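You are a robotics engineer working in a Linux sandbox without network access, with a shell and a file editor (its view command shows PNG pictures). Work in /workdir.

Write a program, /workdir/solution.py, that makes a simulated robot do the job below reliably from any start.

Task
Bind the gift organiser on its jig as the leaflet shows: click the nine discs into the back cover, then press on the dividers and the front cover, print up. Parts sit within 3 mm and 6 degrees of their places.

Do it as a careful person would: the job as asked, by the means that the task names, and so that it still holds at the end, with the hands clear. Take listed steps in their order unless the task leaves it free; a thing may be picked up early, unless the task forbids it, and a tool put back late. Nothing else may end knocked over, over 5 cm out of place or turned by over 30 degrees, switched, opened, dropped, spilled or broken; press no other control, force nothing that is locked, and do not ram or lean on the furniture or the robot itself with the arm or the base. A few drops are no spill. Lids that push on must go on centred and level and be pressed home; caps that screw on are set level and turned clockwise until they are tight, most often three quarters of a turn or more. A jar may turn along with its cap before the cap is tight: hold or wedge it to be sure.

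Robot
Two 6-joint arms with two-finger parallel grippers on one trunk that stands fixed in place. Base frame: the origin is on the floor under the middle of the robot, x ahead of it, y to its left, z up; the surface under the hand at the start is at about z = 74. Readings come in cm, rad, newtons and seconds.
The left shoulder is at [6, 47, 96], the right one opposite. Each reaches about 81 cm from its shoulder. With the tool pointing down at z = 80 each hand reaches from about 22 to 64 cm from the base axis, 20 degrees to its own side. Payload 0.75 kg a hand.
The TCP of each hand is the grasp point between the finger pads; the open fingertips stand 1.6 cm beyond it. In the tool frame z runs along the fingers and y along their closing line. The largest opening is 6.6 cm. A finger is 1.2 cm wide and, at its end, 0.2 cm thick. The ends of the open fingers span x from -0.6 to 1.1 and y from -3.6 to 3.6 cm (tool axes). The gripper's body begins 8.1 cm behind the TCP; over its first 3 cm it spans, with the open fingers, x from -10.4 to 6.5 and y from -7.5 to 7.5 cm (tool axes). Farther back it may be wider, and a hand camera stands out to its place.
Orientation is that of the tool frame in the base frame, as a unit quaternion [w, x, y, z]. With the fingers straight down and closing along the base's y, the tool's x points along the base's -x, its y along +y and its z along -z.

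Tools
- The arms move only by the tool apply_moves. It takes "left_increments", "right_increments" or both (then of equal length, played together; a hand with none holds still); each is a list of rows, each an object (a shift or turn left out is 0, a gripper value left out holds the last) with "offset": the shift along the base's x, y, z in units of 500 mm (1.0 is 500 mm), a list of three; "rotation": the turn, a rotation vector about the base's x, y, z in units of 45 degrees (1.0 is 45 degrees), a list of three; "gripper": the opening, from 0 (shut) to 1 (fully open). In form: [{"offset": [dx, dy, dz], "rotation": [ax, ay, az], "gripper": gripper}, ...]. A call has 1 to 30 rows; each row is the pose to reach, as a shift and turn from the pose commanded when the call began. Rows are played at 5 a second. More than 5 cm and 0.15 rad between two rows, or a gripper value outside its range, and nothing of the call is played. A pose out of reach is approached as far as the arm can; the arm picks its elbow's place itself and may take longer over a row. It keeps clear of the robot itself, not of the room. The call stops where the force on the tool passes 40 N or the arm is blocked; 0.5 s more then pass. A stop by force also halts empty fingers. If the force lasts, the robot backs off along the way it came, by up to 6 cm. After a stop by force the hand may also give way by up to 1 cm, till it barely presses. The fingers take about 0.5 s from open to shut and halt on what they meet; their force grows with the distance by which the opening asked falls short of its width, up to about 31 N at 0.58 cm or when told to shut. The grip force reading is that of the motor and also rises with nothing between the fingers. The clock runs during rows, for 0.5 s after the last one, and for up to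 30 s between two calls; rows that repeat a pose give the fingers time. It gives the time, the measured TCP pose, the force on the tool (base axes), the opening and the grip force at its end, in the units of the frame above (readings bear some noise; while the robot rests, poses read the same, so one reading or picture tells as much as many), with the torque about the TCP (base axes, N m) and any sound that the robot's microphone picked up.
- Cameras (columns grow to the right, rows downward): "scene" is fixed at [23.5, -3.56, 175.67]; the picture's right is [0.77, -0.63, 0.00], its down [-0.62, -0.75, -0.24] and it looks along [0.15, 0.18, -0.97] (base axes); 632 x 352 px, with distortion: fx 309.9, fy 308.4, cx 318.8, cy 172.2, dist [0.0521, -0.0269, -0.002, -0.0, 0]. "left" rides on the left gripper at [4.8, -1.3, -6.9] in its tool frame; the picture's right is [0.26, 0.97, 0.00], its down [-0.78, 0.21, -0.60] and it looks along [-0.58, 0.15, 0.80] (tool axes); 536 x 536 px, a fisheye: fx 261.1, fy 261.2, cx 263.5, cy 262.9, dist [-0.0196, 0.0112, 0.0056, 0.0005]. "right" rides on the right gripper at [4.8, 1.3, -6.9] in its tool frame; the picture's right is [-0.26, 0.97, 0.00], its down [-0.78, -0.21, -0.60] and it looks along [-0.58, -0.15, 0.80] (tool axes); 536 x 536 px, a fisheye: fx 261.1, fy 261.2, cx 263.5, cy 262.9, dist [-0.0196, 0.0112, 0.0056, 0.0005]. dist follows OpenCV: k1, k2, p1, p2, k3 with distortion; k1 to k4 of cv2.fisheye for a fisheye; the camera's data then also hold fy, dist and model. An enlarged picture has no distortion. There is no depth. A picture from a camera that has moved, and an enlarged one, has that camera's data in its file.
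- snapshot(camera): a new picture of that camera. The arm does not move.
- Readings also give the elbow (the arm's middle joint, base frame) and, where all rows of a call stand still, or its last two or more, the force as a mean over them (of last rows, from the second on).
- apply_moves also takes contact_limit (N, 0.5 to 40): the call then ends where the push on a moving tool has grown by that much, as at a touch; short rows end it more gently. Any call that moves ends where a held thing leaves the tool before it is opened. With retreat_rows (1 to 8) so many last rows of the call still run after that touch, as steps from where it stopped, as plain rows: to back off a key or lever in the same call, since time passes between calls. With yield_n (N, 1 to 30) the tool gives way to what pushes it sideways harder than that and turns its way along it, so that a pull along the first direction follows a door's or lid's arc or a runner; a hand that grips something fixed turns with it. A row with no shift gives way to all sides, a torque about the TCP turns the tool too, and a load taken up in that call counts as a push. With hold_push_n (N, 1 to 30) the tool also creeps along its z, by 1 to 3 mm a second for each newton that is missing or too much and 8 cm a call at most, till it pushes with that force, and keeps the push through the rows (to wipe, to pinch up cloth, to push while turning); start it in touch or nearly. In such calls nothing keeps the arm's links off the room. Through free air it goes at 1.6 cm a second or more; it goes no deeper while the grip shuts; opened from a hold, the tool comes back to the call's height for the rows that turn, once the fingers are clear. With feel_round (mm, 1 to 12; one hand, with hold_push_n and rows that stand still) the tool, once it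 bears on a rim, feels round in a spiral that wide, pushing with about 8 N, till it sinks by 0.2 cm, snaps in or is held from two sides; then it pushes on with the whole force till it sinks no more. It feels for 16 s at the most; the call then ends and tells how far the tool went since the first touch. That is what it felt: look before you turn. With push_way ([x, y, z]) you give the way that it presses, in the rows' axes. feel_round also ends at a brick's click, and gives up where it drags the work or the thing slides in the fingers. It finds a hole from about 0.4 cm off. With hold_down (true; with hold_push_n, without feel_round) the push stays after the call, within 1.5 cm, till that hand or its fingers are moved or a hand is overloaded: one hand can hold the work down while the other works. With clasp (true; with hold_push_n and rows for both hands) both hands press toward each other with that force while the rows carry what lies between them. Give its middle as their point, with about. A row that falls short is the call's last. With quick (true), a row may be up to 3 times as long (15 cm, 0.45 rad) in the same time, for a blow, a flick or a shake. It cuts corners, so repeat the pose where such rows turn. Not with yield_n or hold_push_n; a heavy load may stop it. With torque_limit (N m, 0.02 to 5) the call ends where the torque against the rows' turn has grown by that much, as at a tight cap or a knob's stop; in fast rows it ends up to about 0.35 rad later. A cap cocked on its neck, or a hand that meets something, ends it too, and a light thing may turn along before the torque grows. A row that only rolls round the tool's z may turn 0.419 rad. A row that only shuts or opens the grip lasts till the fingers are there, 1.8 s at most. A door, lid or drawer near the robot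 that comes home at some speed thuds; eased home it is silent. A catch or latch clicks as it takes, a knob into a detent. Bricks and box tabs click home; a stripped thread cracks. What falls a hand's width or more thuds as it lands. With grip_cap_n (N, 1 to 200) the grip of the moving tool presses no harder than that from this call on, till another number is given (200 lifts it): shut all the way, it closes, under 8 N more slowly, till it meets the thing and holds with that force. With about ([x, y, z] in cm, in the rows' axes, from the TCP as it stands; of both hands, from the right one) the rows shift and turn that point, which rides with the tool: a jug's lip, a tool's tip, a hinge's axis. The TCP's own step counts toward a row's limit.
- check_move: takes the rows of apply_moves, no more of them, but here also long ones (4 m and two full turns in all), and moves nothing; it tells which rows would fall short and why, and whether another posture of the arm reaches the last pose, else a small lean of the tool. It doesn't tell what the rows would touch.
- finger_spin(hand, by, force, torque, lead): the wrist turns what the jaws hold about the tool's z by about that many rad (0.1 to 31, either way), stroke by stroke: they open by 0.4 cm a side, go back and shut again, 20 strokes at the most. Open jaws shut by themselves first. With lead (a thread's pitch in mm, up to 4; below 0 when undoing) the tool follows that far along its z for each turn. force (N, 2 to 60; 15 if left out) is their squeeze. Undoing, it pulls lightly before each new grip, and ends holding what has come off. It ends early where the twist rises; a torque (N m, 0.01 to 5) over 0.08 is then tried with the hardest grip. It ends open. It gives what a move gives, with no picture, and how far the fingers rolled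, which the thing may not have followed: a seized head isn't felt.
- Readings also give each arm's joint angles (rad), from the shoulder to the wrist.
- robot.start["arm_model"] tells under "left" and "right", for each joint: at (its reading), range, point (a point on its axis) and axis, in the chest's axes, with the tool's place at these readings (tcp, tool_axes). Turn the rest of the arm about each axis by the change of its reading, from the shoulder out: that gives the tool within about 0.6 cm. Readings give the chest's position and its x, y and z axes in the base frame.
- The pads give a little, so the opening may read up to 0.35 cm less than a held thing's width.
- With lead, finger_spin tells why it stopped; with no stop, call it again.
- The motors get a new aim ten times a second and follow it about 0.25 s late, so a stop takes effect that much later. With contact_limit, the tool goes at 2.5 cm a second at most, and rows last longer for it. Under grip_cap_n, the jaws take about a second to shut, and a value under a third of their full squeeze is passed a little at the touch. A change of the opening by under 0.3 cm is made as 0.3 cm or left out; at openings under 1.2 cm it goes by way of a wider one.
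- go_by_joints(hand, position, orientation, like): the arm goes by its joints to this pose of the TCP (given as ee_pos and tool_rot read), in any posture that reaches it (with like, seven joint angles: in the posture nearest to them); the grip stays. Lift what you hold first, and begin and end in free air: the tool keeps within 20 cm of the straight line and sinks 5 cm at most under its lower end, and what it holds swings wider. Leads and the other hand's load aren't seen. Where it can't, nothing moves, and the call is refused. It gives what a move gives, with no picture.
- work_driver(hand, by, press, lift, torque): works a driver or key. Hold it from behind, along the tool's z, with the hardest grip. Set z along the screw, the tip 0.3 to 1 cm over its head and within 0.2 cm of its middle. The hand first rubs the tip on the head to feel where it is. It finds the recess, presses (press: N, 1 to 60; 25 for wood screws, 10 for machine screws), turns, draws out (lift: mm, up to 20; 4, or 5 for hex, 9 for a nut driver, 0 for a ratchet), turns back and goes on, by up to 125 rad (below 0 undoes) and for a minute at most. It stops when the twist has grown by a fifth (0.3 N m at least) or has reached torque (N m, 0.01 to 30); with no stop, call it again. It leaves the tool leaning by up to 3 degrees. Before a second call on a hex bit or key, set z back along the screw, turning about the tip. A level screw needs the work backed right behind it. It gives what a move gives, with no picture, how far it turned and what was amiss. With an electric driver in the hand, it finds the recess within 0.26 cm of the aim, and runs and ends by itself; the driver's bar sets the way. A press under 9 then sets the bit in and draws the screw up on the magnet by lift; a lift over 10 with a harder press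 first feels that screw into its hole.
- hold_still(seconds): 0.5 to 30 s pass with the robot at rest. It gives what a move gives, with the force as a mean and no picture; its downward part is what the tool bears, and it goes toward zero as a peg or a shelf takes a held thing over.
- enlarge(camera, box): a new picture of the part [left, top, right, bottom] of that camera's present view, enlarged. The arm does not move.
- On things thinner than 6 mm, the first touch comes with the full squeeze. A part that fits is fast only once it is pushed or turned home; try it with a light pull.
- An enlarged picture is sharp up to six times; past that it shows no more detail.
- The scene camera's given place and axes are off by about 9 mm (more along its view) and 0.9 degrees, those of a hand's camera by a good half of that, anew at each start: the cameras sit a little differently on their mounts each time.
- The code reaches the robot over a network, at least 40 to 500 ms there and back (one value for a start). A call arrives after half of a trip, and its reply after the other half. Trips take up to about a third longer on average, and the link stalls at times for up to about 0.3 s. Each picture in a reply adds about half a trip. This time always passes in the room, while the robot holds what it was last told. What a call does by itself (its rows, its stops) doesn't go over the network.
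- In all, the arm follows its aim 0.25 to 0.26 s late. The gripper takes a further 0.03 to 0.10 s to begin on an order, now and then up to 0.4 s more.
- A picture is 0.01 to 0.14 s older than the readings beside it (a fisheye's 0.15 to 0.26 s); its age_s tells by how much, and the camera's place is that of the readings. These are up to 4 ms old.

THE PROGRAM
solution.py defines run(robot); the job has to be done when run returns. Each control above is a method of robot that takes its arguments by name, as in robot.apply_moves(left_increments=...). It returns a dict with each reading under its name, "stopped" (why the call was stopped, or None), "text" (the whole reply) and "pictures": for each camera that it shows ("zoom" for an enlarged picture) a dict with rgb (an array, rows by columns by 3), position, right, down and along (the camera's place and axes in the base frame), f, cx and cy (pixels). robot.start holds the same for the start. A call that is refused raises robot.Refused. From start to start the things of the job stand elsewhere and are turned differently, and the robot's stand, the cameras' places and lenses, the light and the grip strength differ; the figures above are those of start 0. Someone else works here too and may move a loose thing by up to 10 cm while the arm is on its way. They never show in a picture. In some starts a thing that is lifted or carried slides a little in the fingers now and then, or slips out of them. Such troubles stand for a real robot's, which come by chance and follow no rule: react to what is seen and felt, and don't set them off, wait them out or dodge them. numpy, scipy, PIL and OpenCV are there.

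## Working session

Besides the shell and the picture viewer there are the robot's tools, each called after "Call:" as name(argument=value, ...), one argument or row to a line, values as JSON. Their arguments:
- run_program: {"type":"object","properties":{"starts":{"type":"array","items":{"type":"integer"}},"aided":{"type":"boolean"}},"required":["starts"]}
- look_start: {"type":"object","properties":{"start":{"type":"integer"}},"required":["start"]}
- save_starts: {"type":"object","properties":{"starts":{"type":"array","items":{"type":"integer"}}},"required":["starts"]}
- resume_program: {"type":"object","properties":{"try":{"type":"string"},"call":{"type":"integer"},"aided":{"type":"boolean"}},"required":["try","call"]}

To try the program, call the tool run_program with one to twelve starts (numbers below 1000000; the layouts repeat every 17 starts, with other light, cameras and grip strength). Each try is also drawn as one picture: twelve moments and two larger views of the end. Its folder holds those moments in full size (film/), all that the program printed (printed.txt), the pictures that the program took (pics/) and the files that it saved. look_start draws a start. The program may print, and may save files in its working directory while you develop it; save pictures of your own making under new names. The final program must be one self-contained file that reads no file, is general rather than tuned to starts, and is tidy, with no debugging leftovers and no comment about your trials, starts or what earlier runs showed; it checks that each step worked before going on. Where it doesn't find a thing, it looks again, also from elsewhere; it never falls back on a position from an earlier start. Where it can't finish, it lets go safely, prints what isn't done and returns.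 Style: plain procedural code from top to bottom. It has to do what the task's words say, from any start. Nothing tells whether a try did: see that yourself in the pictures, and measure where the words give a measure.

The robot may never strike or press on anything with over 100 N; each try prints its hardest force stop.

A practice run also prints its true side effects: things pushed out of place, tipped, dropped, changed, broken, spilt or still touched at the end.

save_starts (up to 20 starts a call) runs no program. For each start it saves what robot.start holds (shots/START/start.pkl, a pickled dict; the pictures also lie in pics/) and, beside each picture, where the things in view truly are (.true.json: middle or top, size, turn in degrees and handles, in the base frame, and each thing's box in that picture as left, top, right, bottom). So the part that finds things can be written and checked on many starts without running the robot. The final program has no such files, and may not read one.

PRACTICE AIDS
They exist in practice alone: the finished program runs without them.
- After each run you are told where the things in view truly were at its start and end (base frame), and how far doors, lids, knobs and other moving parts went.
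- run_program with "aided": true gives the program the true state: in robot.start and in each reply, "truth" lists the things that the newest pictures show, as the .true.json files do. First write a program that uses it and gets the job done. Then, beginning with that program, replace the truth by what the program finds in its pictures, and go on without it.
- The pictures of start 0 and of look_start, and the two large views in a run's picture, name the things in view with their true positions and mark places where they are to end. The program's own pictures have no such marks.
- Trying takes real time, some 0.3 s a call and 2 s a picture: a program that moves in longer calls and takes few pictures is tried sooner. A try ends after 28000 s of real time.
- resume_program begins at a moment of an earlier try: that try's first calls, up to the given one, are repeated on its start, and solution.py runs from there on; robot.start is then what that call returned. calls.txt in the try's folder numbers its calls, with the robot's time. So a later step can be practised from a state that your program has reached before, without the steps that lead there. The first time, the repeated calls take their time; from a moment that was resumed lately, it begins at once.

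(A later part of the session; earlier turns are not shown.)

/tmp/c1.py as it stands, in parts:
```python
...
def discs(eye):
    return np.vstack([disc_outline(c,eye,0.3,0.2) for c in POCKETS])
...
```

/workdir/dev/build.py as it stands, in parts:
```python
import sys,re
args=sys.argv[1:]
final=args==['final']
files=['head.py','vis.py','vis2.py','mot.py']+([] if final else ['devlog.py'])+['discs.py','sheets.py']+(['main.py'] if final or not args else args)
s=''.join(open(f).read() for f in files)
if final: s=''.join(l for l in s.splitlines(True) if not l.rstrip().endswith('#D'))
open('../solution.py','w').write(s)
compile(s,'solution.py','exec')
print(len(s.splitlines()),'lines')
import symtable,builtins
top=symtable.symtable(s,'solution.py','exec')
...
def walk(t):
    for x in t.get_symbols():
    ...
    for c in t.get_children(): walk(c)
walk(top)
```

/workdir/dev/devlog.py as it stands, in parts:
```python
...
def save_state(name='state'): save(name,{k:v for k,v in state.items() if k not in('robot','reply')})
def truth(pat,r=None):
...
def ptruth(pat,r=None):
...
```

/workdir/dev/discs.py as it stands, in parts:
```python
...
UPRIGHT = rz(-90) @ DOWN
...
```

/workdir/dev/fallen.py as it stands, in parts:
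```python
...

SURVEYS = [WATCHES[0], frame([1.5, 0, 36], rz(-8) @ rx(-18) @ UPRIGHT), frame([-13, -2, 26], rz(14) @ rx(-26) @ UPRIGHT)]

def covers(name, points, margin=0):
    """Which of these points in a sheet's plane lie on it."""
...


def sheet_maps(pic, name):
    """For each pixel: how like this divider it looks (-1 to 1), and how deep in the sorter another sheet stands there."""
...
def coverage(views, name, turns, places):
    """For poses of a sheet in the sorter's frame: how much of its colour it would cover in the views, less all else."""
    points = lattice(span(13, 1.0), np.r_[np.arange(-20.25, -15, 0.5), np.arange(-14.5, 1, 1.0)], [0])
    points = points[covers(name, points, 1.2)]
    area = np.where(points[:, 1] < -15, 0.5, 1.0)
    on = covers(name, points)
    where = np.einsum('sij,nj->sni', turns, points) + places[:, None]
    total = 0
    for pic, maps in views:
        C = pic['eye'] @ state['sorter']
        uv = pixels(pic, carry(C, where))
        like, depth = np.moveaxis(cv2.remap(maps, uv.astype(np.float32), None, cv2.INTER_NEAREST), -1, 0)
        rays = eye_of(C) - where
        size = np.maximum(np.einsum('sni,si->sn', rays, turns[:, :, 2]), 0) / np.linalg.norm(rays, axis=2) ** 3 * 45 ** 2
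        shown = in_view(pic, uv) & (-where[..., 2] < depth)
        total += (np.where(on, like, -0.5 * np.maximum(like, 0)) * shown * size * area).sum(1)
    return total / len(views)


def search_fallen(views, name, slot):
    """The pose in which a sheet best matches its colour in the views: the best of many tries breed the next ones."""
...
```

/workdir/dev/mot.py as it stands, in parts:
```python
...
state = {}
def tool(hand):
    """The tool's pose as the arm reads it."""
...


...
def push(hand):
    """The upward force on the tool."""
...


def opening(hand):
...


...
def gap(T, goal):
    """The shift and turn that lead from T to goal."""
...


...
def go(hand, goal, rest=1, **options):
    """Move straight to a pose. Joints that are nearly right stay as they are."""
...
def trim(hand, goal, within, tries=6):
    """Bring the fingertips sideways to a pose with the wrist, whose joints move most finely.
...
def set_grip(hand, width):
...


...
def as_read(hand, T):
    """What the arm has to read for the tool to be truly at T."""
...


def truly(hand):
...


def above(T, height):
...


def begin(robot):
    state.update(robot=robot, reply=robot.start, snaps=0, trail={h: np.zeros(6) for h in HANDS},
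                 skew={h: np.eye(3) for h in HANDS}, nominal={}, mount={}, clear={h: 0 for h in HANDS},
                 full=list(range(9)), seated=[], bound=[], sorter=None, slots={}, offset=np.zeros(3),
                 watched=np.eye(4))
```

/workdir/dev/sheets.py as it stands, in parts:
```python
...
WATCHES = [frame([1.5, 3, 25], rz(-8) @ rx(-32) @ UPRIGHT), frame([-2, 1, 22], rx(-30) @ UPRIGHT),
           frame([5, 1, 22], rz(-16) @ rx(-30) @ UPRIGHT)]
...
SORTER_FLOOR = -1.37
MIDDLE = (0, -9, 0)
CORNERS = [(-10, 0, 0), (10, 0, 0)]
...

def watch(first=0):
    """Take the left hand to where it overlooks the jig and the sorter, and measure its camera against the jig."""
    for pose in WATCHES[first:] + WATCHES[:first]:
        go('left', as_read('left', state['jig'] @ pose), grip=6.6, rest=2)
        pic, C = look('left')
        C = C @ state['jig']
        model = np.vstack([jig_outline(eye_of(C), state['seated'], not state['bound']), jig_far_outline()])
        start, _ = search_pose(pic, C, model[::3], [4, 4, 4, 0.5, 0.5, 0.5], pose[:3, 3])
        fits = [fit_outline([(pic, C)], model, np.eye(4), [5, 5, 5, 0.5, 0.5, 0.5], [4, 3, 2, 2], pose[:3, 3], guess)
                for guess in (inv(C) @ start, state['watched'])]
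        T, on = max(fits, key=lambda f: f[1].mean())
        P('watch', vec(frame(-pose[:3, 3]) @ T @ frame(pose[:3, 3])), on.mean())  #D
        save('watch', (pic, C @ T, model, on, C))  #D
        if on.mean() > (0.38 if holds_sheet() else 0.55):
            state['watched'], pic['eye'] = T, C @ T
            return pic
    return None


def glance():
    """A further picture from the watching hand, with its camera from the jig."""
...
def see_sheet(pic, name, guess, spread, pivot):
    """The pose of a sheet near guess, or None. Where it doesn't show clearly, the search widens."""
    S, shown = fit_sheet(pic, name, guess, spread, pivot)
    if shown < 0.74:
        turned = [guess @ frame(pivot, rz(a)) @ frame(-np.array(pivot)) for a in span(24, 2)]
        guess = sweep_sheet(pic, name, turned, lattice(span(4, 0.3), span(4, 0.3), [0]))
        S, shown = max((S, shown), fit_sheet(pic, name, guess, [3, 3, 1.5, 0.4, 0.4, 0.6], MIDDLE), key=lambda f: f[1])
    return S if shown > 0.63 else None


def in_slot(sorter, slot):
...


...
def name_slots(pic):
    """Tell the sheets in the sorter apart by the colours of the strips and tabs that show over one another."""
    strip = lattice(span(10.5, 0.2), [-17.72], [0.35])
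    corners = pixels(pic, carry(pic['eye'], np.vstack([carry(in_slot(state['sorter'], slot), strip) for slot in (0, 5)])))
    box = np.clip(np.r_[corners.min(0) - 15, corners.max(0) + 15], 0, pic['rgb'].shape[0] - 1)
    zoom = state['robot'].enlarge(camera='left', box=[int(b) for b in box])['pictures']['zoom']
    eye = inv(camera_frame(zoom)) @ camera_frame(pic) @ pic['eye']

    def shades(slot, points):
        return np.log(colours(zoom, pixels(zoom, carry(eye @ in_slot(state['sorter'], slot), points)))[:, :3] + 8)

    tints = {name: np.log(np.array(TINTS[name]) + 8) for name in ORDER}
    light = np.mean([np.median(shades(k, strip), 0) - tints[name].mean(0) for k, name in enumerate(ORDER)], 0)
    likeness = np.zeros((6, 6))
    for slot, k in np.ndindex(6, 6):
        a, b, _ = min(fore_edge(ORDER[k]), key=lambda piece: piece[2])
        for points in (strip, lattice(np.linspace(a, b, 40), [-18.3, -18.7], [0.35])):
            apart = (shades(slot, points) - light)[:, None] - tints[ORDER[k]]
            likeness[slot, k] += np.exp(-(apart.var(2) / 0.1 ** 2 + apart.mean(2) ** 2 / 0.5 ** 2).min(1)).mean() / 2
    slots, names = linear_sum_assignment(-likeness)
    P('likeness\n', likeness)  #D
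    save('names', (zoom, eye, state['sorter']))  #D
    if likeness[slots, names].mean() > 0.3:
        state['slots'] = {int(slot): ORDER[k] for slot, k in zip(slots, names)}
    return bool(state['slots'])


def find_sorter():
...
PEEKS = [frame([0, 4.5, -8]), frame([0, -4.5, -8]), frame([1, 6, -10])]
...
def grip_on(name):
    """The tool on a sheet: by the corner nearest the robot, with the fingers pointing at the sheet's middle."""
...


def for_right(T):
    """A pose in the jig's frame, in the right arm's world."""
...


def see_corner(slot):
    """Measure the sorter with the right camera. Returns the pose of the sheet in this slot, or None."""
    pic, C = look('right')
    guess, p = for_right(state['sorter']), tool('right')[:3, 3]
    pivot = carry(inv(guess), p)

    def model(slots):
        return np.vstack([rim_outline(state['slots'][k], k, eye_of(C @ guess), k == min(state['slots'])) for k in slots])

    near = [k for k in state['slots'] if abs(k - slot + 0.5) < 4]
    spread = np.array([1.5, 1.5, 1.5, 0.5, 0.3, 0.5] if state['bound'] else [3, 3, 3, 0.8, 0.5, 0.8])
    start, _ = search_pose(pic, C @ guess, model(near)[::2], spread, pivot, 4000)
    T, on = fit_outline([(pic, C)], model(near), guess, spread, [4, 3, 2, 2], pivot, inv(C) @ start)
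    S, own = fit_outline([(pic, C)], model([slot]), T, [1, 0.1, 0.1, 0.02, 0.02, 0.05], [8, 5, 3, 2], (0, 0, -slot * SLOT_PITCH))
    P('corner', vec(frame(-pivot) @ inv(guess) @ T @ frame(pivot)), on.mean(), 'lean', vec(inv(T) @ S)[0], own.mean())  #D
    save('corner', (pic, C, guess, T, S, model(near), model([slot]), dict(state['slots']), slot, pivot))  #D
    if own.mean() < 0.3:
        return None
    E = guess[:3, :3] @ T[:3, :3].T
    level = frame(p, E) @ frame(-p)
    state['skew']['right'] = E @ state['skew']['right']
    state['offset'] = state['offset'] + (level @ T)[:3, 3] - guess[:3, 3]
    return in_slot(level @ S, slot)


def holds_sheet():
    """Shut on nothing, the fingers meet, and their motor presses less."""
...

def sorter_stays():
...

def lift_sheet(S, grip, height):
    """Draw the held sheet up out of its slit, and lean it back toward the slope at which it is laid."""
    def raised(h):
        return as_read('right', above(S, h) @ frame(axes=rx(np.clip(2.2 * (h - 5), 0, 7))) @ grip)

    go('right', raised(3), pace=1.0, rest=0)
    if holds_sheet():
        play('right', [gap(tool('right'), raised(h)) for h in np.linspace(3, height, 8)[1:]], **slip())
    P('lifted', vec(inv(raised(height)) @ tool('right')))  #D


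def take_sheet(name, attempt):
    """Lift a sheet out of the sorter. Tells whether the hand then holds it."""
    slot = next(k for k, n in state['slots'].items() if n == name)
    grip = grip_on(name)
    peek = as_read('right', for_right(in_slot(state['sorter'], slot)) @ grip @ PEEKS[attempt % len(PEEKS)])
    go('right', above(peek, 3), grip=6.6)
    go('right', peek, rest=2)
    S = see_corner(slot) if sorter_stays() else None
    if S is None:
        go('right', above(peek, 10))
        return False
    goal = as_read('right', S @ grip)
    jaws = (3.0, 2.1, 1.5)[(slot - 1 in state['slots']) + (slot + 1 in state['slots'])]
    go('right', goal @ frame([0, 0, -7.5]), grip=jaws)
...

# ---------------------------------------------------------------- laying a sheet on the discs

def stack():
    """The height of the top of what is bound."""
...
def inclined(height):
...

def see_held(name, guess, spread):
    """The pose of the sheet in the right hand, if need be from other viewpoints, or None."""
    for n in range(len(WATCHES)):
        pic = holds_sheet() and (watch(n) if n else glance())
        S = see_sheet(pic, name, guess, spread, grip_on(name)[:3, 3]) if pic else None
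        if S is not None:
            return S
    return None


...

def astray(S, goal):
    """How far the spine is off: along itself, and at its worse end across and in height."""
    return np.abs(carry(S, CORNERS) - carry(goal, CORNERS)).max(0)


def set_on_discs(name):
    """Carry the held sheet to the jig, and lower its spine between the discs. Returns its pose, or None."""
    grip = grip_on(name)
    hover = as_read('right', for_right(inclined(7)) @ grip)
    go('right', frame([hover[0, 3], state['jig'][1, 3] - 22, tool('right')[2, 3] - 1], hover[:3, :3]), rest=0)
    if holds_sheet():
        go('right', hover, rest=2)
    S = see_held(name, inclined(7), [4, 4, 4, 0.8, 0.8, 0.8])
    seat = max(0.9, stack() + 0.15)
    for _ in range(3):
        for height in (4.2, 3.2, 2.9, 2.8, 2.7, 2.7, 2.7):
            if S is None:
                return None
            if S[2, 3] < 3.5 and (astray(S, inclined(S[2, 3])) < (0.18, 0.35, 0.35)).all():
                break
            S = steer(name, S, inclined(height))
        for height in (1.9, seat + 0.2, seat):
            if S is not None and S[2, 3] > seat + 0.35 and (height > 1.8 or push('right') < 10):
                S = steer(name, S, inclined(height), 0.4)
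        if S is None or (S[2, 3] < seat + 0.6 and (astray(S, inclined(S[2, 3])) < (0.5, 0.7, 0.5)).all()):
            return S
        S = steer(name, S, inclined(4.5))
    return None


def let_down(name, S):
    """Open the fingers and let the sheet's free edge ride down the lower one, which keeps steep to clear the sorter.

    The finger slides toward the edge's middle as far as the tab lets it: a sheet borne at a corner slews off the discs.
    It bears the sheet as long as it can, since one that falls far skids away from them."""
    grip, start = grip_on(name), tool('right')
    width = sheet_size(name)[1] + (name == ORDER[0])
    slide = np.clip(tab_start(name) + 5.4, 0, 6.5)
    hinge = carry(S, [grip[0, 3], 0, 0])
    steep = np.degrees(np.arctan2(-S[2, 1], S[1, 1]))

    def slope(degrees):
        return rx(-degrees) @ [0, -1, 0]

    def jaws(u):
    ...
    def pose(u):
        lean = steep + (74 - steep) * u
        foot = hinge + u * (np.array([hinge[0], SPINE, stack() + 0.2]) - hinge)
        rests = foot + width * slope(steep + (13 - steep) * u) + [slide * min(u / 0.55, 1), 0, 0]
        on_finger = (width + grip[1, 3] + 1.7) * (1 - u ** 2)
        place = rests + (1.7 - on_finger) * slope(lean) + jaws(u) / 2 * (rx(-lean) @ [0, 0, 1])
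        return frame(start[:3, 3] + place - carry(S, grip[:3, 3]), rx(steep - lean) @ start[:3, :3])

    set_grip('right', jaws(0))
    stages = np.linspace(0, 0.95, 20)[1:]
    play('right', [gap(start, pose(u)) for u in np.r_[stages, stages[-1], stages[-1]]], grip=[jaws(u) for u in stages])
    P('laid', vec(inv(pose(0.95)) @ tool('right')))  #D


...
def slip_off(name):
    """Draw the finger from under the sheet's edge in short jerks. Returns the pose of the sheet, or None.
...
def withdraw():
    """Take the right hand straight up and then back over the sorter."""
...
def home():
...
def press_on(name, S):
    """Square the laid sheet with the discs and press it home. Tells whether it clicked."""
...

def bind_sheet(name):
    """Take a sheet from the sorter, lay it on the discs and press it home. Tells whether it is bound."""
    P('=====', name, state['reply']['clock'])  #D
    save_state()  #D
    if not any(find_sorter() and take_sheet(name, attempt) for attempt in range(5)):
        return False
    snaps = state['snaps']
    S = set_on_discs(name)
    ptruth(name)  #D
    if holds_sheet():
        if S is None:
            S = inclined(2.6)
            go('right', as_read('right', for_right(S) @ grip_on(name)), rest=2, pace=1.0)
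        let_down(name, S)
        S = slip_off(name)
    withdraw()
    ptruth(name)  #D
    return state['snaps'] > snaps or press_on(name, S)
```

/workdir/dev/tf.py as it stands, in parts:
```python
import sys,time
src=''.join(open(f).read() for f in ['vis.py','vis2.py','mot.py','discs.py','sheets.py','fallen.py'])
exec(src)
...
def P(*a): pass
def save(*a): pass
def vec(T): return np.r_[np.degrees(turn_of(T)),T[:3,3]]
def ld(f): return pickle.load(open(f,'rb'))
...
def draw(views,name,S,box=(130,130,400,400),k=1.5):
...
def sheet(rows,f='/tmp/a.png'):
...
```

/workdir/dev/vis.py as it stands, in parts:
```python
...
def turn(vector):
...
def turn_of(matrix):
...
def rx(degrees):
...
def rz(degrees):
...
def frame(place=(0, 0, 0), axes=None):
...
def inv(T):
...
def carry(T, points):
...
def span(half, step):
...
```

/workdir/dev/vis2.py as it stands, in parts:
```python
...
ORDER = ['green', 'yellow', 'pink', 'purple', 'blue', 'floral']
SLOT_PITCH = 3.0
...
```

View /tmp/a.png

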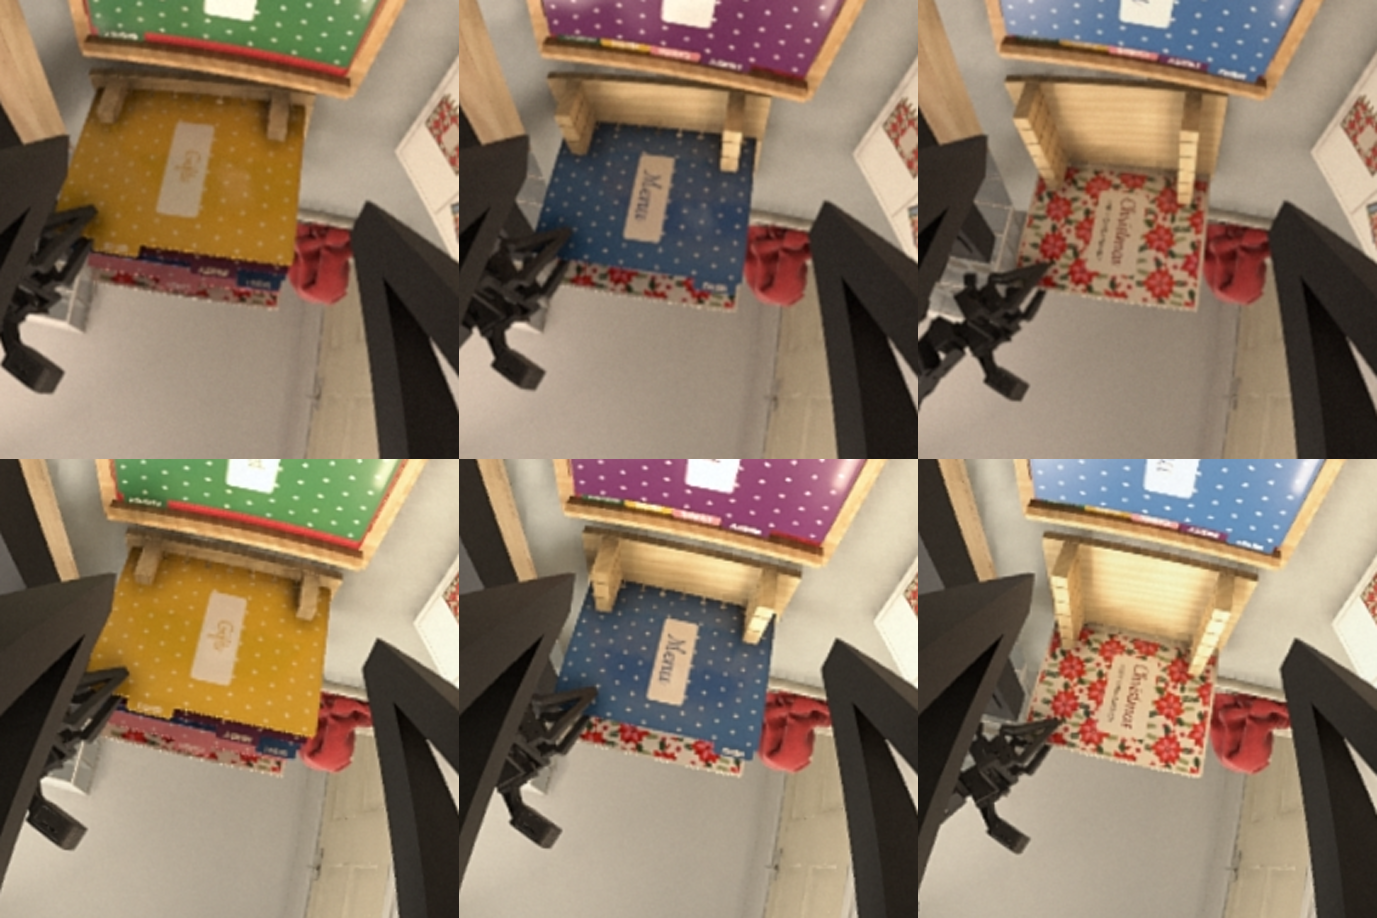

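```bash
cd /workdir/dev; cp sheets.py sheets_044.bak; python3 - <<'E'
s=open('sheets.py').read()
i=s.index('\n\n# ---------------------------------------------------------------- laying a sheet on the discs')
a,b=s[:i],s[i:]
def rep(t,old,new):
    assert t.count(old)==1,(t.count(old),old)
    return t.replace(old,new)
a=rep(a,'''def watch(first=0):''','''def watch(first=0, poses=WATCHES):''')
a=rep(a,'for pose in WATCHES[first:] + WATCHES[:first]:','for pose in poses[first:] + poses[:first]:')
a=rep(a,'for a in span(24, 2)]','for a in span(40, 2)]')
a=rep(a,'''        state['slots'] = {int(slot): ORDER[k] for slot, k in zip(slots, names)}
''','''        state['slots'] = {int(slot): ORDER[k] for slot, k in zip(slots, names)}
        state['light'] = light
''')
a=rep(a,'''def see_corner(slot):''','''def from_right(T):
    return inv(for_right(np.eye(4))) @ T


def see_corner(slot):''')
a=rep(a,'return in_slot(level @ S, slot)','return from_right(in_slot(level @ S, slot))')
a=a[:a.index('def lift_sheet(')]+'''def reach_sheet(name, S, jaws):
    """Slide the open fingers over the corner of the sheet at S. Tells whether they got there freely."""
    goal = as_read('right', for_right(S) @ grip_on(name))
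    go('right', goal @ frame([0, 0, -7.5]), grip=jaws)
    for back in (5.5, 3, 1.2, 0):
        stage = goal @ frame([0, 0, -back])
        go('right', stage, rest=2, pace=1.0)
        if back > 5:
            trim('right', stage, (0.3, 0.12))
        P('stage', vec(inv(stage) @ tool('right')))  #D
        if push('right') > 14:
            return False
    return True


def back_off(jaws):
    set_grip('right', jaws)
    go('right', tool('right') @ frame([0, 0, -7.5]), pace=1.5)
    go('right', above(tool('right'), 10))


def take_sheet(name, attempt):
    """Grip a sheet that stands in its slit. Returns its pose, or None."""
    slot = next(k for k, n in state['slots'].items() if n == name)
    peek = as_read('right', for_right(in_slot(state['sorter'], slot)) @ grip_on(name) @ PEEKS[attempt % len(PEEKS)])
    go('right', above(peek, 3), grip=6.6)
    go('right', peek, rest=2)
    S = see_corner(slot) if sorter_stays() else None
    if S is None:
        go('right', above(peek, 10))
        return None
    jaws = (3.0, 2.1, 1.5)[(slot - 1 in state['slots']) + (slot + 1 in state['slots'])]
    if reach_sheet(name, S, jaws) and sorter_stays():
        set_grip('right', 0)
    if not holds_sheet():
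        back_off(jaws)
        return None
    del state['slots'][slot]
    state['drawn'] = slot
    return S


def see_held(name, guess, spread):
    """The pose of the sheet in the right hand, if need be from other viewpoints, or None.

    Where the sheet has slid in the fingers, their new place on it is noted."""
    for n in range(len(WATCHES)):
        pic = holds_sheet() and (watch(n) if n else glance())
        S = see_sheet(pic, name, guess, spread, state['grip'][:3, 3]) if pic else None
        if S is not None:
            seen = inv(S) @ from_right(truly('right'))
            slid = gap(state['grip'], seen)
            P('in hand', slid[:3], np.degrees(slid[3:]))  #D
            if np.linalg.norm(slid[:2]) > 1.5 or abs(slid[5]) > 0.1:
                state['grip'] = frame(state['grip'][:3, 3] + slid[:3] * [1, 1, 0], turn([0, 0, slid[5]]) @ state['grip'][:3, :3])
            return S
    return None


def steer(name, S, goal, pace=1.0):
    """Move the held sheet from S to goal, and measure where it has got to."""
    before = tool('right')
    go('right', for_right(goal) @ inv(for_right(S)) @ before, rest=2, pace=pace)
    return see_held(name, from_right(tool('right') @ inv(before) @ for_right(S)), [1, 1, 1, 0.3, 0.3, 0.3])


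def behind_others(S):
    return any(slot * SLOT_PITCH < -(inv(state['sorter']) @ S)[2, 3] for slot in state['slots'])


def lift_sheet(name, S):
    """Draw the gripped sheet up over the others, lean it back a little and look how it hangs. Tells whether it is held."""
    state['grip'] = grip_on(name)
    height = SORTER_FLOOR + (26 if behind_others(S) else 21.5) - S[2, 3]
    lean = turn_of(state['sorter'][:3, :3] @ rx(7) @ S[:3, :3].T)

    def raised(h):
        share = np.clip(0.04 * (h - 5) / max(np.linalg.norm(lean), 0.01), 0, 1)
        return frame(S[:3, 3] + [0, 0, h], turn(share * lean) @ S[:3, :3])

    def pose(h):
        return as_read('right', for_right(raised(h)) @ state['grip'])

    go('right', pose(3), pace=1.0, rest=0)
    if holds_sheet():
        play('right', [gap(tool('right'), pose(h)) for h in np.linspace(3, height, 8)[1:]])
    P('lifted', vec(inv(pose(height)) @ tool('right')))  #D
    seen = see_held(name, from_right(truly('right')) @ inv(state['grip']), [3, 3, 3, 0.6, 0.6, 0.6])
    if seen is not None and carry(seen, CORNERS)[:, 2].min() < raised(height)[2, 3] - 2:
        steer(name, seen, raised(height), 1.5)
    return holds_sheet()
'''
open('sheets.py','w').write(a)
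j=b.index('def see_held('); k=b.index('def astray(')
b=b[:j]+b[k:]
j=b.index('def set_on_discs('); k=b.index("    S = see_held(name, inclined(7)")
b=b[:j]+'''def carry_sheet():
    """Carry the held sheet to over the discs. Tells whether it is still held."""
    hover = as_read('right', for_right(inclined(7)) @ state['grip'])
    go('right', frame([hover[0, 3], state['jig'][1, 3] - 22, tool('right')[2, 3] - 1], hover[:3, :3]), rest=0)
    if holds_sheet():
        go('right', hover, rest=2)
    return holds_sheet()


def set_on_discs(name):
    """Lower the held sheet's spine between the discs. Returns its pose, or None."""
'''+b[k:]
b=rep(b,"    grip, start = grip_on(name), tool('right')\n","    grip = grip_on(name)\n    start = tool('right') @ inv(state['grip']) @ grip\n")
b=rep(b,'''    set_grip('right', jaws(0))
''','''    set_grip('right', jaws(0))
    if not np.allclose(state['grip'], grip):
        go('right', start, pace=0.6)
''')
b=b[:b.index('def bind_sheet(')]+'''def fetch_sheet(name):
    """Bring a sheet to over the discs. One that slips out is taken up again. Tells whether the hand holds it."""
    state['drawn'] = None
    for attempt in range(10):
        if state['drawn'] is None:
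            S = take_sheet(name, attempt) if find_sorter() else None
        else:
            S = find_fallen(name)
            if S is None:
                return False
            S = retake_sheet(name, S)
        if S is not None and lift_sheet(name, S) and carry_sheet():
            return True
    return False


def bind_sheet(name):
    """Take a sheet from the sorter, lay it on the discs and press it home. Tells whether it is bound."""
    P('=====', name, state['reply']['clock'])  #D
    save_state()  #D
    snaps = state['snaps']
    S = set_on_discs(name) if fetch_sheet(name) else None
    if state['drawn'] is None:
        return False
    ptruth(name)  #D
    if holds_sheet():
        if S is None:
            S = inclined(2.6)
            go('right', as_read('right', for_right(S) @ state['grip']), rest=2, pace=1.0)
        let_down(name, S)
        S = slip_off(name)
    withdraw()
    ptruth(name)  #D
    return state['snaps'] > snaps or press_on(name, S)
'''
open('lay.py','w').write(b)
f=open('fallen.py').read()
f=rep(f,"SURVEYS = [WATCHES[0], frame([1.5, 0, 36], rz(-8) @ rx(-18) @ UPRIGHT), frame([-13, -2, 26], rz(14) @ rx(-26) @ UPRIGHT)]",
"SURVEYS = [frame([-13, -2, 26], rz(14) @ rx(-26) @ UPRIGHT), frame([1.5, 0, 36], rz(-8) @ rx(-18) @ UPRIGHT), WATCHES[0]]")
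f=rep(f,"    on = covers(name, points)\n","    on = covers(name, points) & ~(np.abs(points[:, :2] - (0.5, -9.4)) < (2.1, 5.3)).all(1)\n")
f+='''

def find_fallen(name):
    """The pose of a sheet that has slipped and stands in or on the sorter, or None."""
    set_grip('right', 1.5)
    T = tool('right')
    go('right', frame(np.r_[T[:2, 3], max(T[2, 3], state['jig'][2, 3] + 36)], T[:3, :3]), rest=0)
    go('right', as_read('right', for_right(above(in_slot(state['sorter'], state['drawn']), 20) @ grip_on(name))))
    pics = [pic for pic in (watch(n, SURVEYS) for n in range(len(SURVEYS))) if pic]
    if not pics:
        return None
    S, score = in_slot(state['sorter'], state['drawn']), 0
    if name != 'floral':
        S, score = search_fallen([(pic, sheet_maps(pic, name)) for pic in pics], name, state['drawn'])
    P('fallen', vec(inv(in_slot(state['sorter'], state['drawn'])) @ S), score, carry(state['jig'] @ S, (0, -9.5, 0)))  #D
    save('fall', (name, {k: v for k, v in state.items() if k not in ('robot', 'reply')}, truth(name), [{k: v for k, v in p.items() if k != 'float'} for p in pics], S))  #D
    ptruth(name)  #D
    if not behind_others(S):
        S = see_sheet(pics[-1], name, S, [4, 4, 4, 1, 1, 1], MIDDLE)
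    elif score < 3:
        S = None
    return S if S is not None and S[2, 1] < -0.6 else None


def retake_sheet(name, S):
    """Grip a sheet that has come down on top of the sorter. Returns its pose, or None.

    One that has dropped into a slit is only noted there, to be taken like any other."""
    slot = int(round(-carry(inv(state['sorter']) @ S, MIDDLE)[2] / SLOT_PITCH))
    tops = carry(S, np.array(CORNERS) + (0, -18, 0))[:, 2] - SORTER_FLOOR - 18
    P('retake', vec(inv(in_slot(state['sorter'], state['drawn'])) @ S), slot, tops)  #D
    if np.abs(tops).max() < 1.8 and S[2, 1] < -0.98:
        state['slots'][state['drawn'] if slot in state['slots'] else slot] = name
        state['drawn'] = None
        return None
    jaws = 4.0 if tops[0] > 2.5 else 2.5
    go('right', above(as_read('right', for_right(S) @ grip_on(name) @ frame([0, 0, -7.5])), 5), grip=jaws, rest=0)
    if reach_sheet(name, S, jaws):
        set_grip('right', 0)
    if not holds_sheet() or opening('right') > 0.15:
        back_off(jaws)
        return None
    return S
'''
open('fallen.py','w').write(f)
m=open('mot.py').read()
m=rep(m,"watched=np.eye(4))","watched=np.eye(4), drawn=None)")
open('mot.py','w').write(m)
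t=open('build.py').read().replace("['discs.py','sheets.py']","['discs.py','sheets.py','fallen.py','lay.py']")
open('build.py','w').write(t)
t=open('tf.py').read().replace("'fallen.py'])","'fallen.py','lay.py'])")
open('tf.py','w').write(t)
E
cat > e31.py <<'E'

import sys
_play=play
RNG=[None]; DONE={}
def play(hand,steps,grip=None,**o):
    f=sys._getframe(1)
    if f.f_code.co_name=='lift_sheet':
        name=f.f_locals['name']; DONE[name]=DONE.get(name,0)+1
        rng=RNG[0]
        if DONE[name]==1:
            mode=rng.choice(['drop','swingdrop','swing'],p=[.5,.3,.2]) if name!='floral' else 'swing'
            row=int(rng.integers(1,6))
            P('EMULATE',name,mode,row); print(name,mode,row)
            if mode!='drop': o['grip_cap_n']=1
            if mode!='swing': grip=[0]*row+[0.45,0]
            r=_play(hand,steps,grip,**o)
            if mode!='drop': r=_play(hand,np.zeros((2,6)),0,grip_cap_n=200)
            return r
    return _play(hand,steps,grip,**o)
_run=run
def run(robot):
    RNG[0]=np.random.default_rng(int(robot.start['pictures']['scene']['rgb'].astype(int).sum()))
    _run(robot)
E
python3 build.py main.py e31.py; python3 tf.py; grep -c "shown\|^sheet" /dev/null; ./lg.sh 042_start187 ' w 0\.[0-9]* ' | awk '{for(i=1;i<=NF;i++) if($i=="w") print $(i+1)}' | sort | uniq -c | head
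```

```text
1599 lines
042_start189 30.156049549706076 [-4.44 -0.9  14.78 -3.36 -3.66  0.97] [ 38.08 -20.74  88.19] 1.1059038639068604
042_start192 25.0575804966458 [-18.82   1.33  -0.24  -1.31  -3.77   1.  ] [ 37.25 -19.11  88.11] 0.9246599674224854
4.249428307086808 [-3.49 -1.69 -1.7   0.28  0.28 -0.3 ] 2.7154624462127686
042_start187 88.14699828530408 [-4.71 -2.39  0.07  0.09 -0.19 -0.86]
042_start187 99.2870809384446 [-7.05  0.25  0.5   0.15 -0.29 -0.02]
042_start187 70.95584054773498 [-12.28  -1.12   0.34   0.06  -0.67  -1.96]
042_start195 92.08497176921429 [-2.24 -4.18 -0.55  0.09  0.49 -1.28]
042_start195 59.36724067786279 [-6.98 -0.22 -0.72  0.26 -0.42  0.09]
042_start195 29.49664189777926 [-24.49  -2.11  -1.3    0.34  -2.02  -4.93]
0
     55 0.0
     55 0.03
    143 0.53
      1 0.56
```

Call:
run_program(
  starts=[1,3,5,6],
  aided=true,
)

```text
start 1: the program ran to its end; ended at 962 s after 720 calls; force stops 3, the hardest at 45 N; side effects: none; picture: runs/045_start1/film.png
truly, at the start (base frame, cm): gold binding disc middle [38.1, 42.9, 76.3], turned -88.0 degrees; gold binding disc middle [38.3, 37.7, 76.3], turned -88.0 degrees; gold binding disc middle [38.5, 32.5, 76.3], turned -88.0 degrees; gold binding disc middle [45.1, 43.1, 76.3], turned -88.0 degrees; gold binding disc middle [45.3, 37.9, 76.3], turned -88.0 degrees; gold binding disc middle [45.5, 32.7, 76.3], turned -88.0 degrees; gold binding disc middle [52.1, 43.4, 76.3], turned -88.0 degrees; gold binding disc middle [52.3, 38.2, 76.3], turned -88.0 degrees; gold binding disc middle [52.5, 33.0, 76.3], turned -88.0 degrees; green budget divider middle [42.8, -15.2, 84.7], turned 83.0 degrees; yellow gifts divider middle [43.9, -6.2, 84.7], turned 83.0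 degrees; pink cards divider middle [42.4, -18.1, 84.7], turned 83.0 degrees; purple party divider middle [43.5, -9.2, 84.7], turned 83.0 degrees; blue menu divider middle [43.1, -12.2, 84.7], turned 83.0 degrees; floral front cover middle [42.0, -21.2, 84.7], turned -97.0 degrees; sheet sorter middle [42.9, -13.8, 77.1], turned -97.0 degrees
truly, at the end (base frame, cm): gold binding disc middle [49.6, 22.7, 77.2], turned -90.0 degrees; gold binding disc middle [41.9, 22.8, 77.2], turned -90.0 degrees; gold binding disc middle [34.3, 22.8, 77.2], turned -91.0 degrees; gold binding disc middle [52.1, 22.7, 77.2], turned -90.0 degrees; gold binding disc middle [44.5, 22.8, 77.2], turned -91.0 degrees; gold binding disc middle [36.9, 22.8, 77.2], turned -90.0 degrees; gold binding disc middle [54.6, 22.7, 77.2], turned -90.0 degrees; gold binding disc middle [47.0, 22.7, 77.2], turned -90.0 degrees; gold binding disc middle [39.4, 22.8, 77.2], turned -90.0 degrees; green budget divider middle [44.4, 12.8, 76.8], turned -90.0 degrees; yellow gifts divider middle [44.4, 12.8, 77.0], turned -91.0 degrees; pink cards divider middle [43.6, -20.2, 89.3], turned -97.0 degrees; purple party divider middle [43.5, -9.5, 84.7], turned -97.0 degrees; blue menu divider middle [43.2, -12.4, 84.7], turned -91.0 degrees; floral front cover middle [42.3, -21.5, 84.7], turned -97.0 degrees; red check back cover middle [44.4, 12.8, 76.7], turned -90.0 degrees
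green drop 2
yellow drop 3
pink swingdrop 4
Not done: these sheets are not bound: pink, purple, blue, floral

start 3: the program ran to its end; ended at 645 s after 382 calls; force stops 0; side effects: none; picture: runs/045_start3/film.png
truly, at the start (base frame, cm): gold binding disc middle [43.4, 39.5, 76.3], turned -87.0 degrees; gold binding disc middle [43.7, 34.3, 76.3], turned -87.0 degrees; gold binding disc middle [44.0, 29.1, 76.3], turned -87.0 degrees; gold binding disc middle [50.3, 39.9, 76.3], turned -87.0 degrees; gold binding disc middle [50.6, 34.7, 76.3], turned -87.0 degrees; gold binding disc middle [50.9, 29.5, 76.3], turned -87.0 degrees; gold binding disc middle [57.3, 40.3, 76.3], turned -87.0 degrees; gold binding disc middle [57.6, 35.1, 76.3], turned -87.0 degrees; gold binding disc middle [57.9, 29.9, 76.3], turned -87.0 degrees; green budget divider middle [50.4, -20.8, 84.7], turned 81.0 degrees; yellow gifts divider middle [51.8, -11.9, 84.7], turned 81.0 degrees; pink cards divider middle [50.0, -23.8, 84.7], turned 81.0 degrees; purple party divider middle [51.4, -14.9, 84.7], turned 81.0 degrees; blue menu divider middle [50.9, -17.8, 84.7], turned 81.0 degrees; floral front cover middle [49.5, -26.8, 84.7], turned -99.0 degrees; disc holder middle [50.6, 34.7, 74.8], turned -87.0 degrees
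truly, at the end (base frame, cm): gold binding disc middle [54.5, 17.8, 77.2], turned -90.0 degrees; gold binding disc middle [46.9, 17.8, 77.2], turned -90.0 degrees; gold binding disc middle [39.3, 17.8, 77.2], turned -90.0 degrees; gold binding disc middle [57.1, 17.8, 77.2], turned -90.0 degrees; gold binding disc middle [49.4, 17.8, 77.2], turned -91.0 degrees; gold binding disc middle [41.8, 17.8, 77.2], turned -90.0 degrees; gold binding disc middle [59.6, 17.8, 77.2], turned -90.0 degrees; gold binding disc middle [52.0, 17.8, 77.2], turned -91.0 degrees; gold binding disc middle [44.4, 17.8, 77.2], turned -89.0 degrees; green budget divider middle [48.6, -20.4, 87.3], turned 171.0 degrees; yellow gifts divider middle [51.9, -11.9, 84.7], turned -119.0 degrees; pink cards divider middle [50.0, -23.7, 84.7], turned -117.0 degrees; purple party divider middle [51.5, -14.9, 84.7], turned -114.0 degrees; blue menu divider middle [51.0, -17.8, 84.7], turned -118.0 degrees; floral front cover middle [49.5, -26.7, 84.7], turned -118.0 degrees; red check back cover middle [49.4, 7.8, 76.7], turned -90.0 degrees
green drop 2
Not done: these sheets are not bound: green, yellow, pink, purple, blue, floral

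start 5: the program ran to its end; ended at 512 s after 383 calls; force stops 0; side effects: none; picture: runs/045_start5/film.png
truly, at the start (base frame, cm): gold binding disc middle [34.5, 39.6, 76.3], turned -101.0 degrees; gold binding disc middle [33.5, 34.5, 76.3], turned -101.0 degrees; gold binding disc middle [32.4, 29.5, 76.3], turned -101.0 degrees; gold binding disc middle [41.4, 38.3, 76.3], turned -101.0 degrees; gold binding disc middle [40.3, 33.2, 76.3], turned -101.0 degrees; gold binding disc middle [39.3, 28.1, 76.3], turned -101.0 degrees; gold binding disc middle [48.2, 36.9, 76.3], turned -101.0 degrees; gold binding disc middle [47.2, 31.8, 76.3], turned -101.0 degrees; gold binding disc middle [46.2, 26.7, 76.3], turned -101.0 degrees; green budget divider middle [38.5, -19.9, 84.7], turned 86.0 degrees; yellow gifts divider middle [39.1, -10.9, 84.7], turned 86.0 degrees; pink cards divider middle [38.2, -22.9, 84.7], turned 86.0 degrees; purple party divider middle [38.9, -13.9, 84.7], turned 86.0 degrees; blue menu divider middle [38.7, -16.9, 84.7], turned 86.0 degrees; floral front cover middle [38.0, -25.9, 84.7], turned -94.0 degrees; red check back cover middle [39.4, 7.8, 76.7], turned -90.0 degrees
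truly, at the end (base frame, cm): gold binding disc middle [44.5, 17.8, 77.2], turned -91.0 degrees; gold binding disc middle [36.9, 17.8, 77.2], turned -89.0 degrees; gold binding disc middle [29.3, 17.8, 77.2], turned -90.0 degrees; gold binding disc middle [47.1, 17.8, 77.2], turned -91.0 degrees; gold binding disc middle [39.5, 17.8, 77.2], turned -90.0 degrees; gold binding disc middle [31.8, 17.8, 77.2], turned -90.0 degrees; gold binding disc middle [49.6, 17.8, 77.2], turned -91.0 degrees; gold binding disc middle [42.0, 17.8, 77.2], turned -90.0 degrees; gold binding disc middle [34.4, 17.8, 77.2], turned -90.0 degrees; green budget divider middle [39.5, -22.3, 89.5], turned -94.0 degrees; yellow gifts divider middle [39.0, -11.1, 84.7], turned -87.0 degrees; pink cards divider middle [38.3, -23.2, 84.7], turned -93.0 degrees; purple party divider middle [38.9, -14.1, 84.7], turned -84.0 degrees; blue menu divider middle [38.7, -16.9, 84.7], turned 87.0 degrees; floral front cover middle [38.1, -26.0, 84.7], turned -86.0 degrees; red check back cover middle [39.5, 7.8, 76.7], turned -90.0 degrees
green drop 3
Not done: these sheets are not bound: green, yellow, pink, purple, blue, floral

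start 6: the program ran to its end; ended at 507 s after 373 calls; force stops 0; side effects: none; picture: runs/045_start6/film.png
truly, at the start (base frame, cm): gold binding disc middle [35.2, 37.6, 76.3], turned -87.0 degrees; gold binding disc middle [35.4, 32.4, 76.3], turned -87.0 degrees; gold binding disc middle [35.7, 27.2, 76.3], turned -87.0 degrees; gold binding disc middle [42.2, 38.0, 76.3], turned -87.0 degrees; gold binding disc middle [42.4, 32.8, 76.3], turned -87.0 degrees; gold binding disc middle [42.7, 27.6, 76.3], turned -87.0 degrees; gold binding disc middle [49.2, 38.3, 76.3], turned -87.0 degrees; gold binding disc middle [49.4, 33.1, 76.3], turned -87.0 degrees; gold binding disc middle [49.7, 27.9, 76.3], turned -87.0 degrees; green budget divider middle [38.9, -20.4, 84.7], turned 97.0 degrees; yellow gifts divider middle [37.8, -11.5, 84.7], turned 97.0 degrees; pink cards divider middle [39.3, -23.4, 84.7], turned 97.0 degrees; purple party divider middle [38.2, -14.5, 84.7], turned 97.0 degrees; blue menu divider middle [38.5, -17.5, 84.7], turned 97.0 degrees; floral front cover middle [39.7, -26.5, 84.7], turned -83.0 degrees; red check back cover middle [39.4, 7.8, 76.7], turned -90.0 degrees
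truly, at the end (base frame, cm): gold binding disc middle [44.5, 17.8, 77.2], turned -90.0 degrees; gold binding disc middle [36.9, 17.8, 77.2], turned -90.0 degrees; gold binding disc middle [29.3, 17.9, 77.2], turned -90.0 degrees; gold binding disc middle [47.0, 17.8, 77.2], turned -90.0 degrees; gold binding disc middle [39.4, 17.8, 77.2], turned -90.0 degrees; gold binding disc middle [31.8, 17.8, 77.2], turned -91.0 degrees; gold binding disc middle [49.6, 17.8, 77.2], turned -89.0 degrees; gold binding disc middle [42.0, 17.8, 77.2], turned -90.0 degrees; gold binding disc middle [34.3, 17.8, 77.2], turned -90.0 degrees; green budget divider middle [39.0, -18.3, 89.4], turned 96.0 degrees; yellow gifts divider middle [37.9, -11.5, 84.7], turned -79.0 degrees; pink cards divider middle [39.3, -23.5, 84.7], turned -83.0 degrees; purple party divider middle [38.2, -14.5, 84.7], turned -63.0 degrees; blue menu divider middle [38.6, -17.3, 84.7], turned 97.0 degrees; floral front cover middle [39.7, -26.4, 84.7], turned -72.0 degrees; red check back cover middle [39.4, 7.8, 76.7], turned -90.0 degrees
green drop 3
Not done: these sheets are not bound: green, yellow, pink, purple, blue, floral
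```

```bash
cd /workdir/dev; for s in 1 3 5 6; do echo "## $s"; sed -n '/^=====/,$p' ../runs/045_start$s/log.txt | grep -E '^(=====|EMUL|fallen|retake|in hand|lifted|   T )|stopped|Stopped' | cut -c1-150 | head -34; done
```

```text
## 1
===== green 342.9
EMULATE green drop 2
lifted [-1.07 -0.2   1.09 -0.95  0.51 -0.64]
fallen [-1.94 -0.57 -0.66 -0.46  0.14 -0.31] 7.634805368579901 [ 42.14 -15.2   84.61]
   T green budget divider [42.1, -15.3, 84.7] -97.0 89 [75.2, 94.2]
retake [-1.94 -0.57 -0.66 -0.46  0.14 -0.31] 3 [-0.26 -0.03]
lifted [-1.42 -0.51  1.74 -0.95  0.54 -0.74]
in hand [ 0.93 -1.86 -0.26] [-0.57 -1.24 -1.83]
in hand [ 0.03  0.47 -0.37] [ 0.88 -0.5   0.8 ]
in hand [ 0.07  0.42 -0.39] [ 1.33 -0.56  0.71]
in hand [ 0.05  0.41 -0.38] [ 1.24 -0.43  0.76]
in hand [ 0.04  0.42 -0.36] [ 1.2  -0.43  0.68]
in hand [ 0.06  0.41 -0.35] [ 1.21 -0.46  0.59]
   T green budget divider [44.5, 17.0, 85.6] -90.0 57 [77.6, 93.6]
   T green budget divider [44.4, 12.8, 77.0] -90.0 0 [76.9, 77.0]
   T green budget divider [44.4, 12.9, 76.8] -90.0 0 [76.8, 76.9]
===== yellow 454.8
EMULATE yellow drop 3
lifted [-0.59 -0.17  0.76 -0.99  0.57 -0.52]
fallen [ 7.9  -0.47 -0.47  0.62 -4.16 -0.67] 152.87837861584302 [44.19 -8.33 88.83]
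   T yellow gifts divider [44.0, -8.2, 89.1] -97.0 78 [79.7, 98.4]
retake [10.27 -0.12 -0.12  0.39 -4.51 -0.25] 1 [4.19 4.24]
lifted [-1.12 -0.52  1.1  -1.19  0.31 -0.72]
in hand [-0.12  0.1   0.05] [-0.63  0.27 -0.09]
in hand [-0.07 -0.11  0.04] [ 1.7   0.46 -1.9 ]
in hand [-0.03 -0.14  0.08] [ 1.75  0.54 -1.83]
in hand [-0.06 -0.12  0.11] [ 1.64  0.52 -1.89]
in hand [-0.06 -0.11  0.13] [ 1.6   0.47 -2.01]
in hand [-0.05 -0.09  0.11] [ 1.64  0.45 -2.07]
   T yellow gifts divider [44.4, 17.2, 85.9] -91.0 57 [77.9, 94.0]
   T yellow gifts divider [44.3, 12.9, 77.1] -91.0 0 [77.1, 77.2]
   T yellow gifts divider [44.4, 12.8, 77.0] -90.0 0 [76.9, 77.1]
===== pink 541.8
EMULATE pink swingdrop 4
## 3
===== green 482.3
EMULATE green drop 2
lifted [-0.98 -1.27  0.65 -1.25  0.31 -0.87]
fallen [ 7.51 -0.67 -7.29  0.85 -0.58 -0.63] 12.001977661582398 [ 49.94 -22.61  85.48]
   T green budget divider [48.6, -20.4, 87.3] 171.0 90 [75.2, 99.5]
retake [ 7.51 -0.67 -7.29  0.85 -0.58 -0.63] 4 [-1.    1.55]
## 5
===== green 379.8
EMULATE green drop 3
lifted [-1.16 -0.41  0.17 -0.6   0.54 -0.45]
fallen [ 0.07  2.87  5.18  0.25 -0.01 -3.07] 4.256559961990331 [ 39.15 -23.28  84.81]
   T green budget divider [39.5, -22.3, 89.5] -94.0 79 [80.2, 98.9]
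retake [ 0.07  2.87  5.18  0.25 -0.01 -3.07] 4 [ 0.84 -0.96]
## 6
===== green 387.8
EMULATE green drop 3
lifted [-0.79 -1.02  1.47 -0.95  0.01 -0.41]
fallen [ 2.32  1.65 -2.82  0.95 -1.2   1.94] 1.3839303221258044 [ 39.44 -19.01  85.88]
   T green budget divider [39.0, -18.3, 89.4] 96.0 104 [80.2, 98.7]
   T green budget divider [39.0, -18.3, 89.4] 96.0 104 [80.2, 98.7]
   T green budget divider [39.0, -18.3, 89.4] 96.0 104 [80.2, 98.7]
```

```bash
cd /workdir/dev; sed -n '/^===== pink/,$p' ../runs/045_start1/log.txt | grep -E '^(=====|EMUL|fallen|retake|in hand|lifted|corner|   T )|stopped|Stopped' | cut -c1-150 | head -24
cat > t.py <<'E'
from tf import *
rows=[]
for d,n in (('045_start3',0),('045_start5',0),('045_start6',0),('045_start1',2)):
    name,st,tr,ps,S=ld(f'/workdir/runs/{d}/fall{n}.pkl'); state.update(st)
    views=[(p,sheet_maps(p,name)) for p in ps]
    rows.append(draw(views,name,S,box=(170,200,370,400),k=1.3))
sheet(rows)
E
python3 t.py
```

```text
===== pink 541.8
corner [-0.28  0.   -0.43  0.15  0.1   0.15] 0.5424430641821946 lean -0.03112799133355052 0.7589285714285714
EMULATE pink swingdrop 4
lifted [-1.15 -0.67  1.86 -1.05  0.49 -0.74]
   T pink cards divider [43.6, -20.2, 89.3] -97.0 74 [80.2, 98.5]
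   T pink cards divider [43.6, -20.2, 89.3] -97.0 74 [80.2, 98.5]
   T pink cards divider [43.6, -20.2, 89.3] -97.0 74 [80.2, 98.5]
   T pink cards divider [43.6, -20.2, 89.3] -97.0 74 [80.2, 98.5]
   T pink cards divider [43.6, -20.2, 89.3] -97.0 74 [80.2, 98.5]
   T pink cards divider [43.6, -20.2, 89.3] -97.0 74 [80.2, 98.5]
   T pink cards divider [43.6, -20.2, 89.3] -97.0 74 [80.2, 98.5]
   709.2 l [ 0.    0.   -0.45] 4   p [45.73 19.58 78.77] F [4.0, -2.8, 1.1] w 0.0 0.1 stops so far: 1, the hardest at 45 N | stopped in row 4 (left ha
   T pink cards divider [43.6, -20.2, 89.3] -97.0 74 [80.2, 98.5]
   T pink cards divider [43.6, -20.2, 89.3] -97.0 74 [80.2, 98.5]
   T pink cards divider [43.6, -20.2, 89.3] -97.0 74 [80.2, 98.5]
   T pink cards divider [43.6, -20.2, 89.3] -97.0 74 [80.2, 98.5]
   T pink cards divider [43.6, -20.2, 89.3] -97.0 74 [80.2, 98.5]
   T pink cards divider [43.6, -20.2, 89.3] -97.0 74 [80.2, 98.5]
   T pink cards divider [43.6, -20.2, 89.3] -97.0 74 [80.2, 98.5]
   T pink cards divider [43.6, -20.2, 89.3] -97.0 74 [80.2, 98.5]
   871.7 l [ 0.    0.   -0.45] 4   p [45.82 19.59 78.76] F [2.8, -2.6, -0.5] w 0.0 0.0 stops so far: 2, the hardest at 45 N | stopped in row 4 (left h
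   T pink cards divider [43.6, -20.2, 89.3] -97.0 74 [80.2, 98.5]
   T pink cards divider [43.6, -20.2, 89.3] -97.0 74 [80.2, 98.5]
   T pink cards divider [43.6, -20.2, 89.3] -97.0 74 [80.2, 98.5]Traceback (most recent call last):
  File "/workdir/dev/t.py", line 4, in <module>
    name,st,tr,ps,S=ld(f'/workdir/runs/{d}/fall{n}.pkl'); state.update(st)
                    ~~^^^^^^^^^^^^^^^^^^^^^^^^^^^^^^^^^^
  File "/workdir/dev/tf.py", line 9, in ld
    def ld(f): return pickle.load(open(f,'rb'))
                                  ~~~~^^^^^^^^
FileNotFoundError: [Errno 2] No such file or directory: '/workdir/runs/045_start1/fall2.pkl'
```

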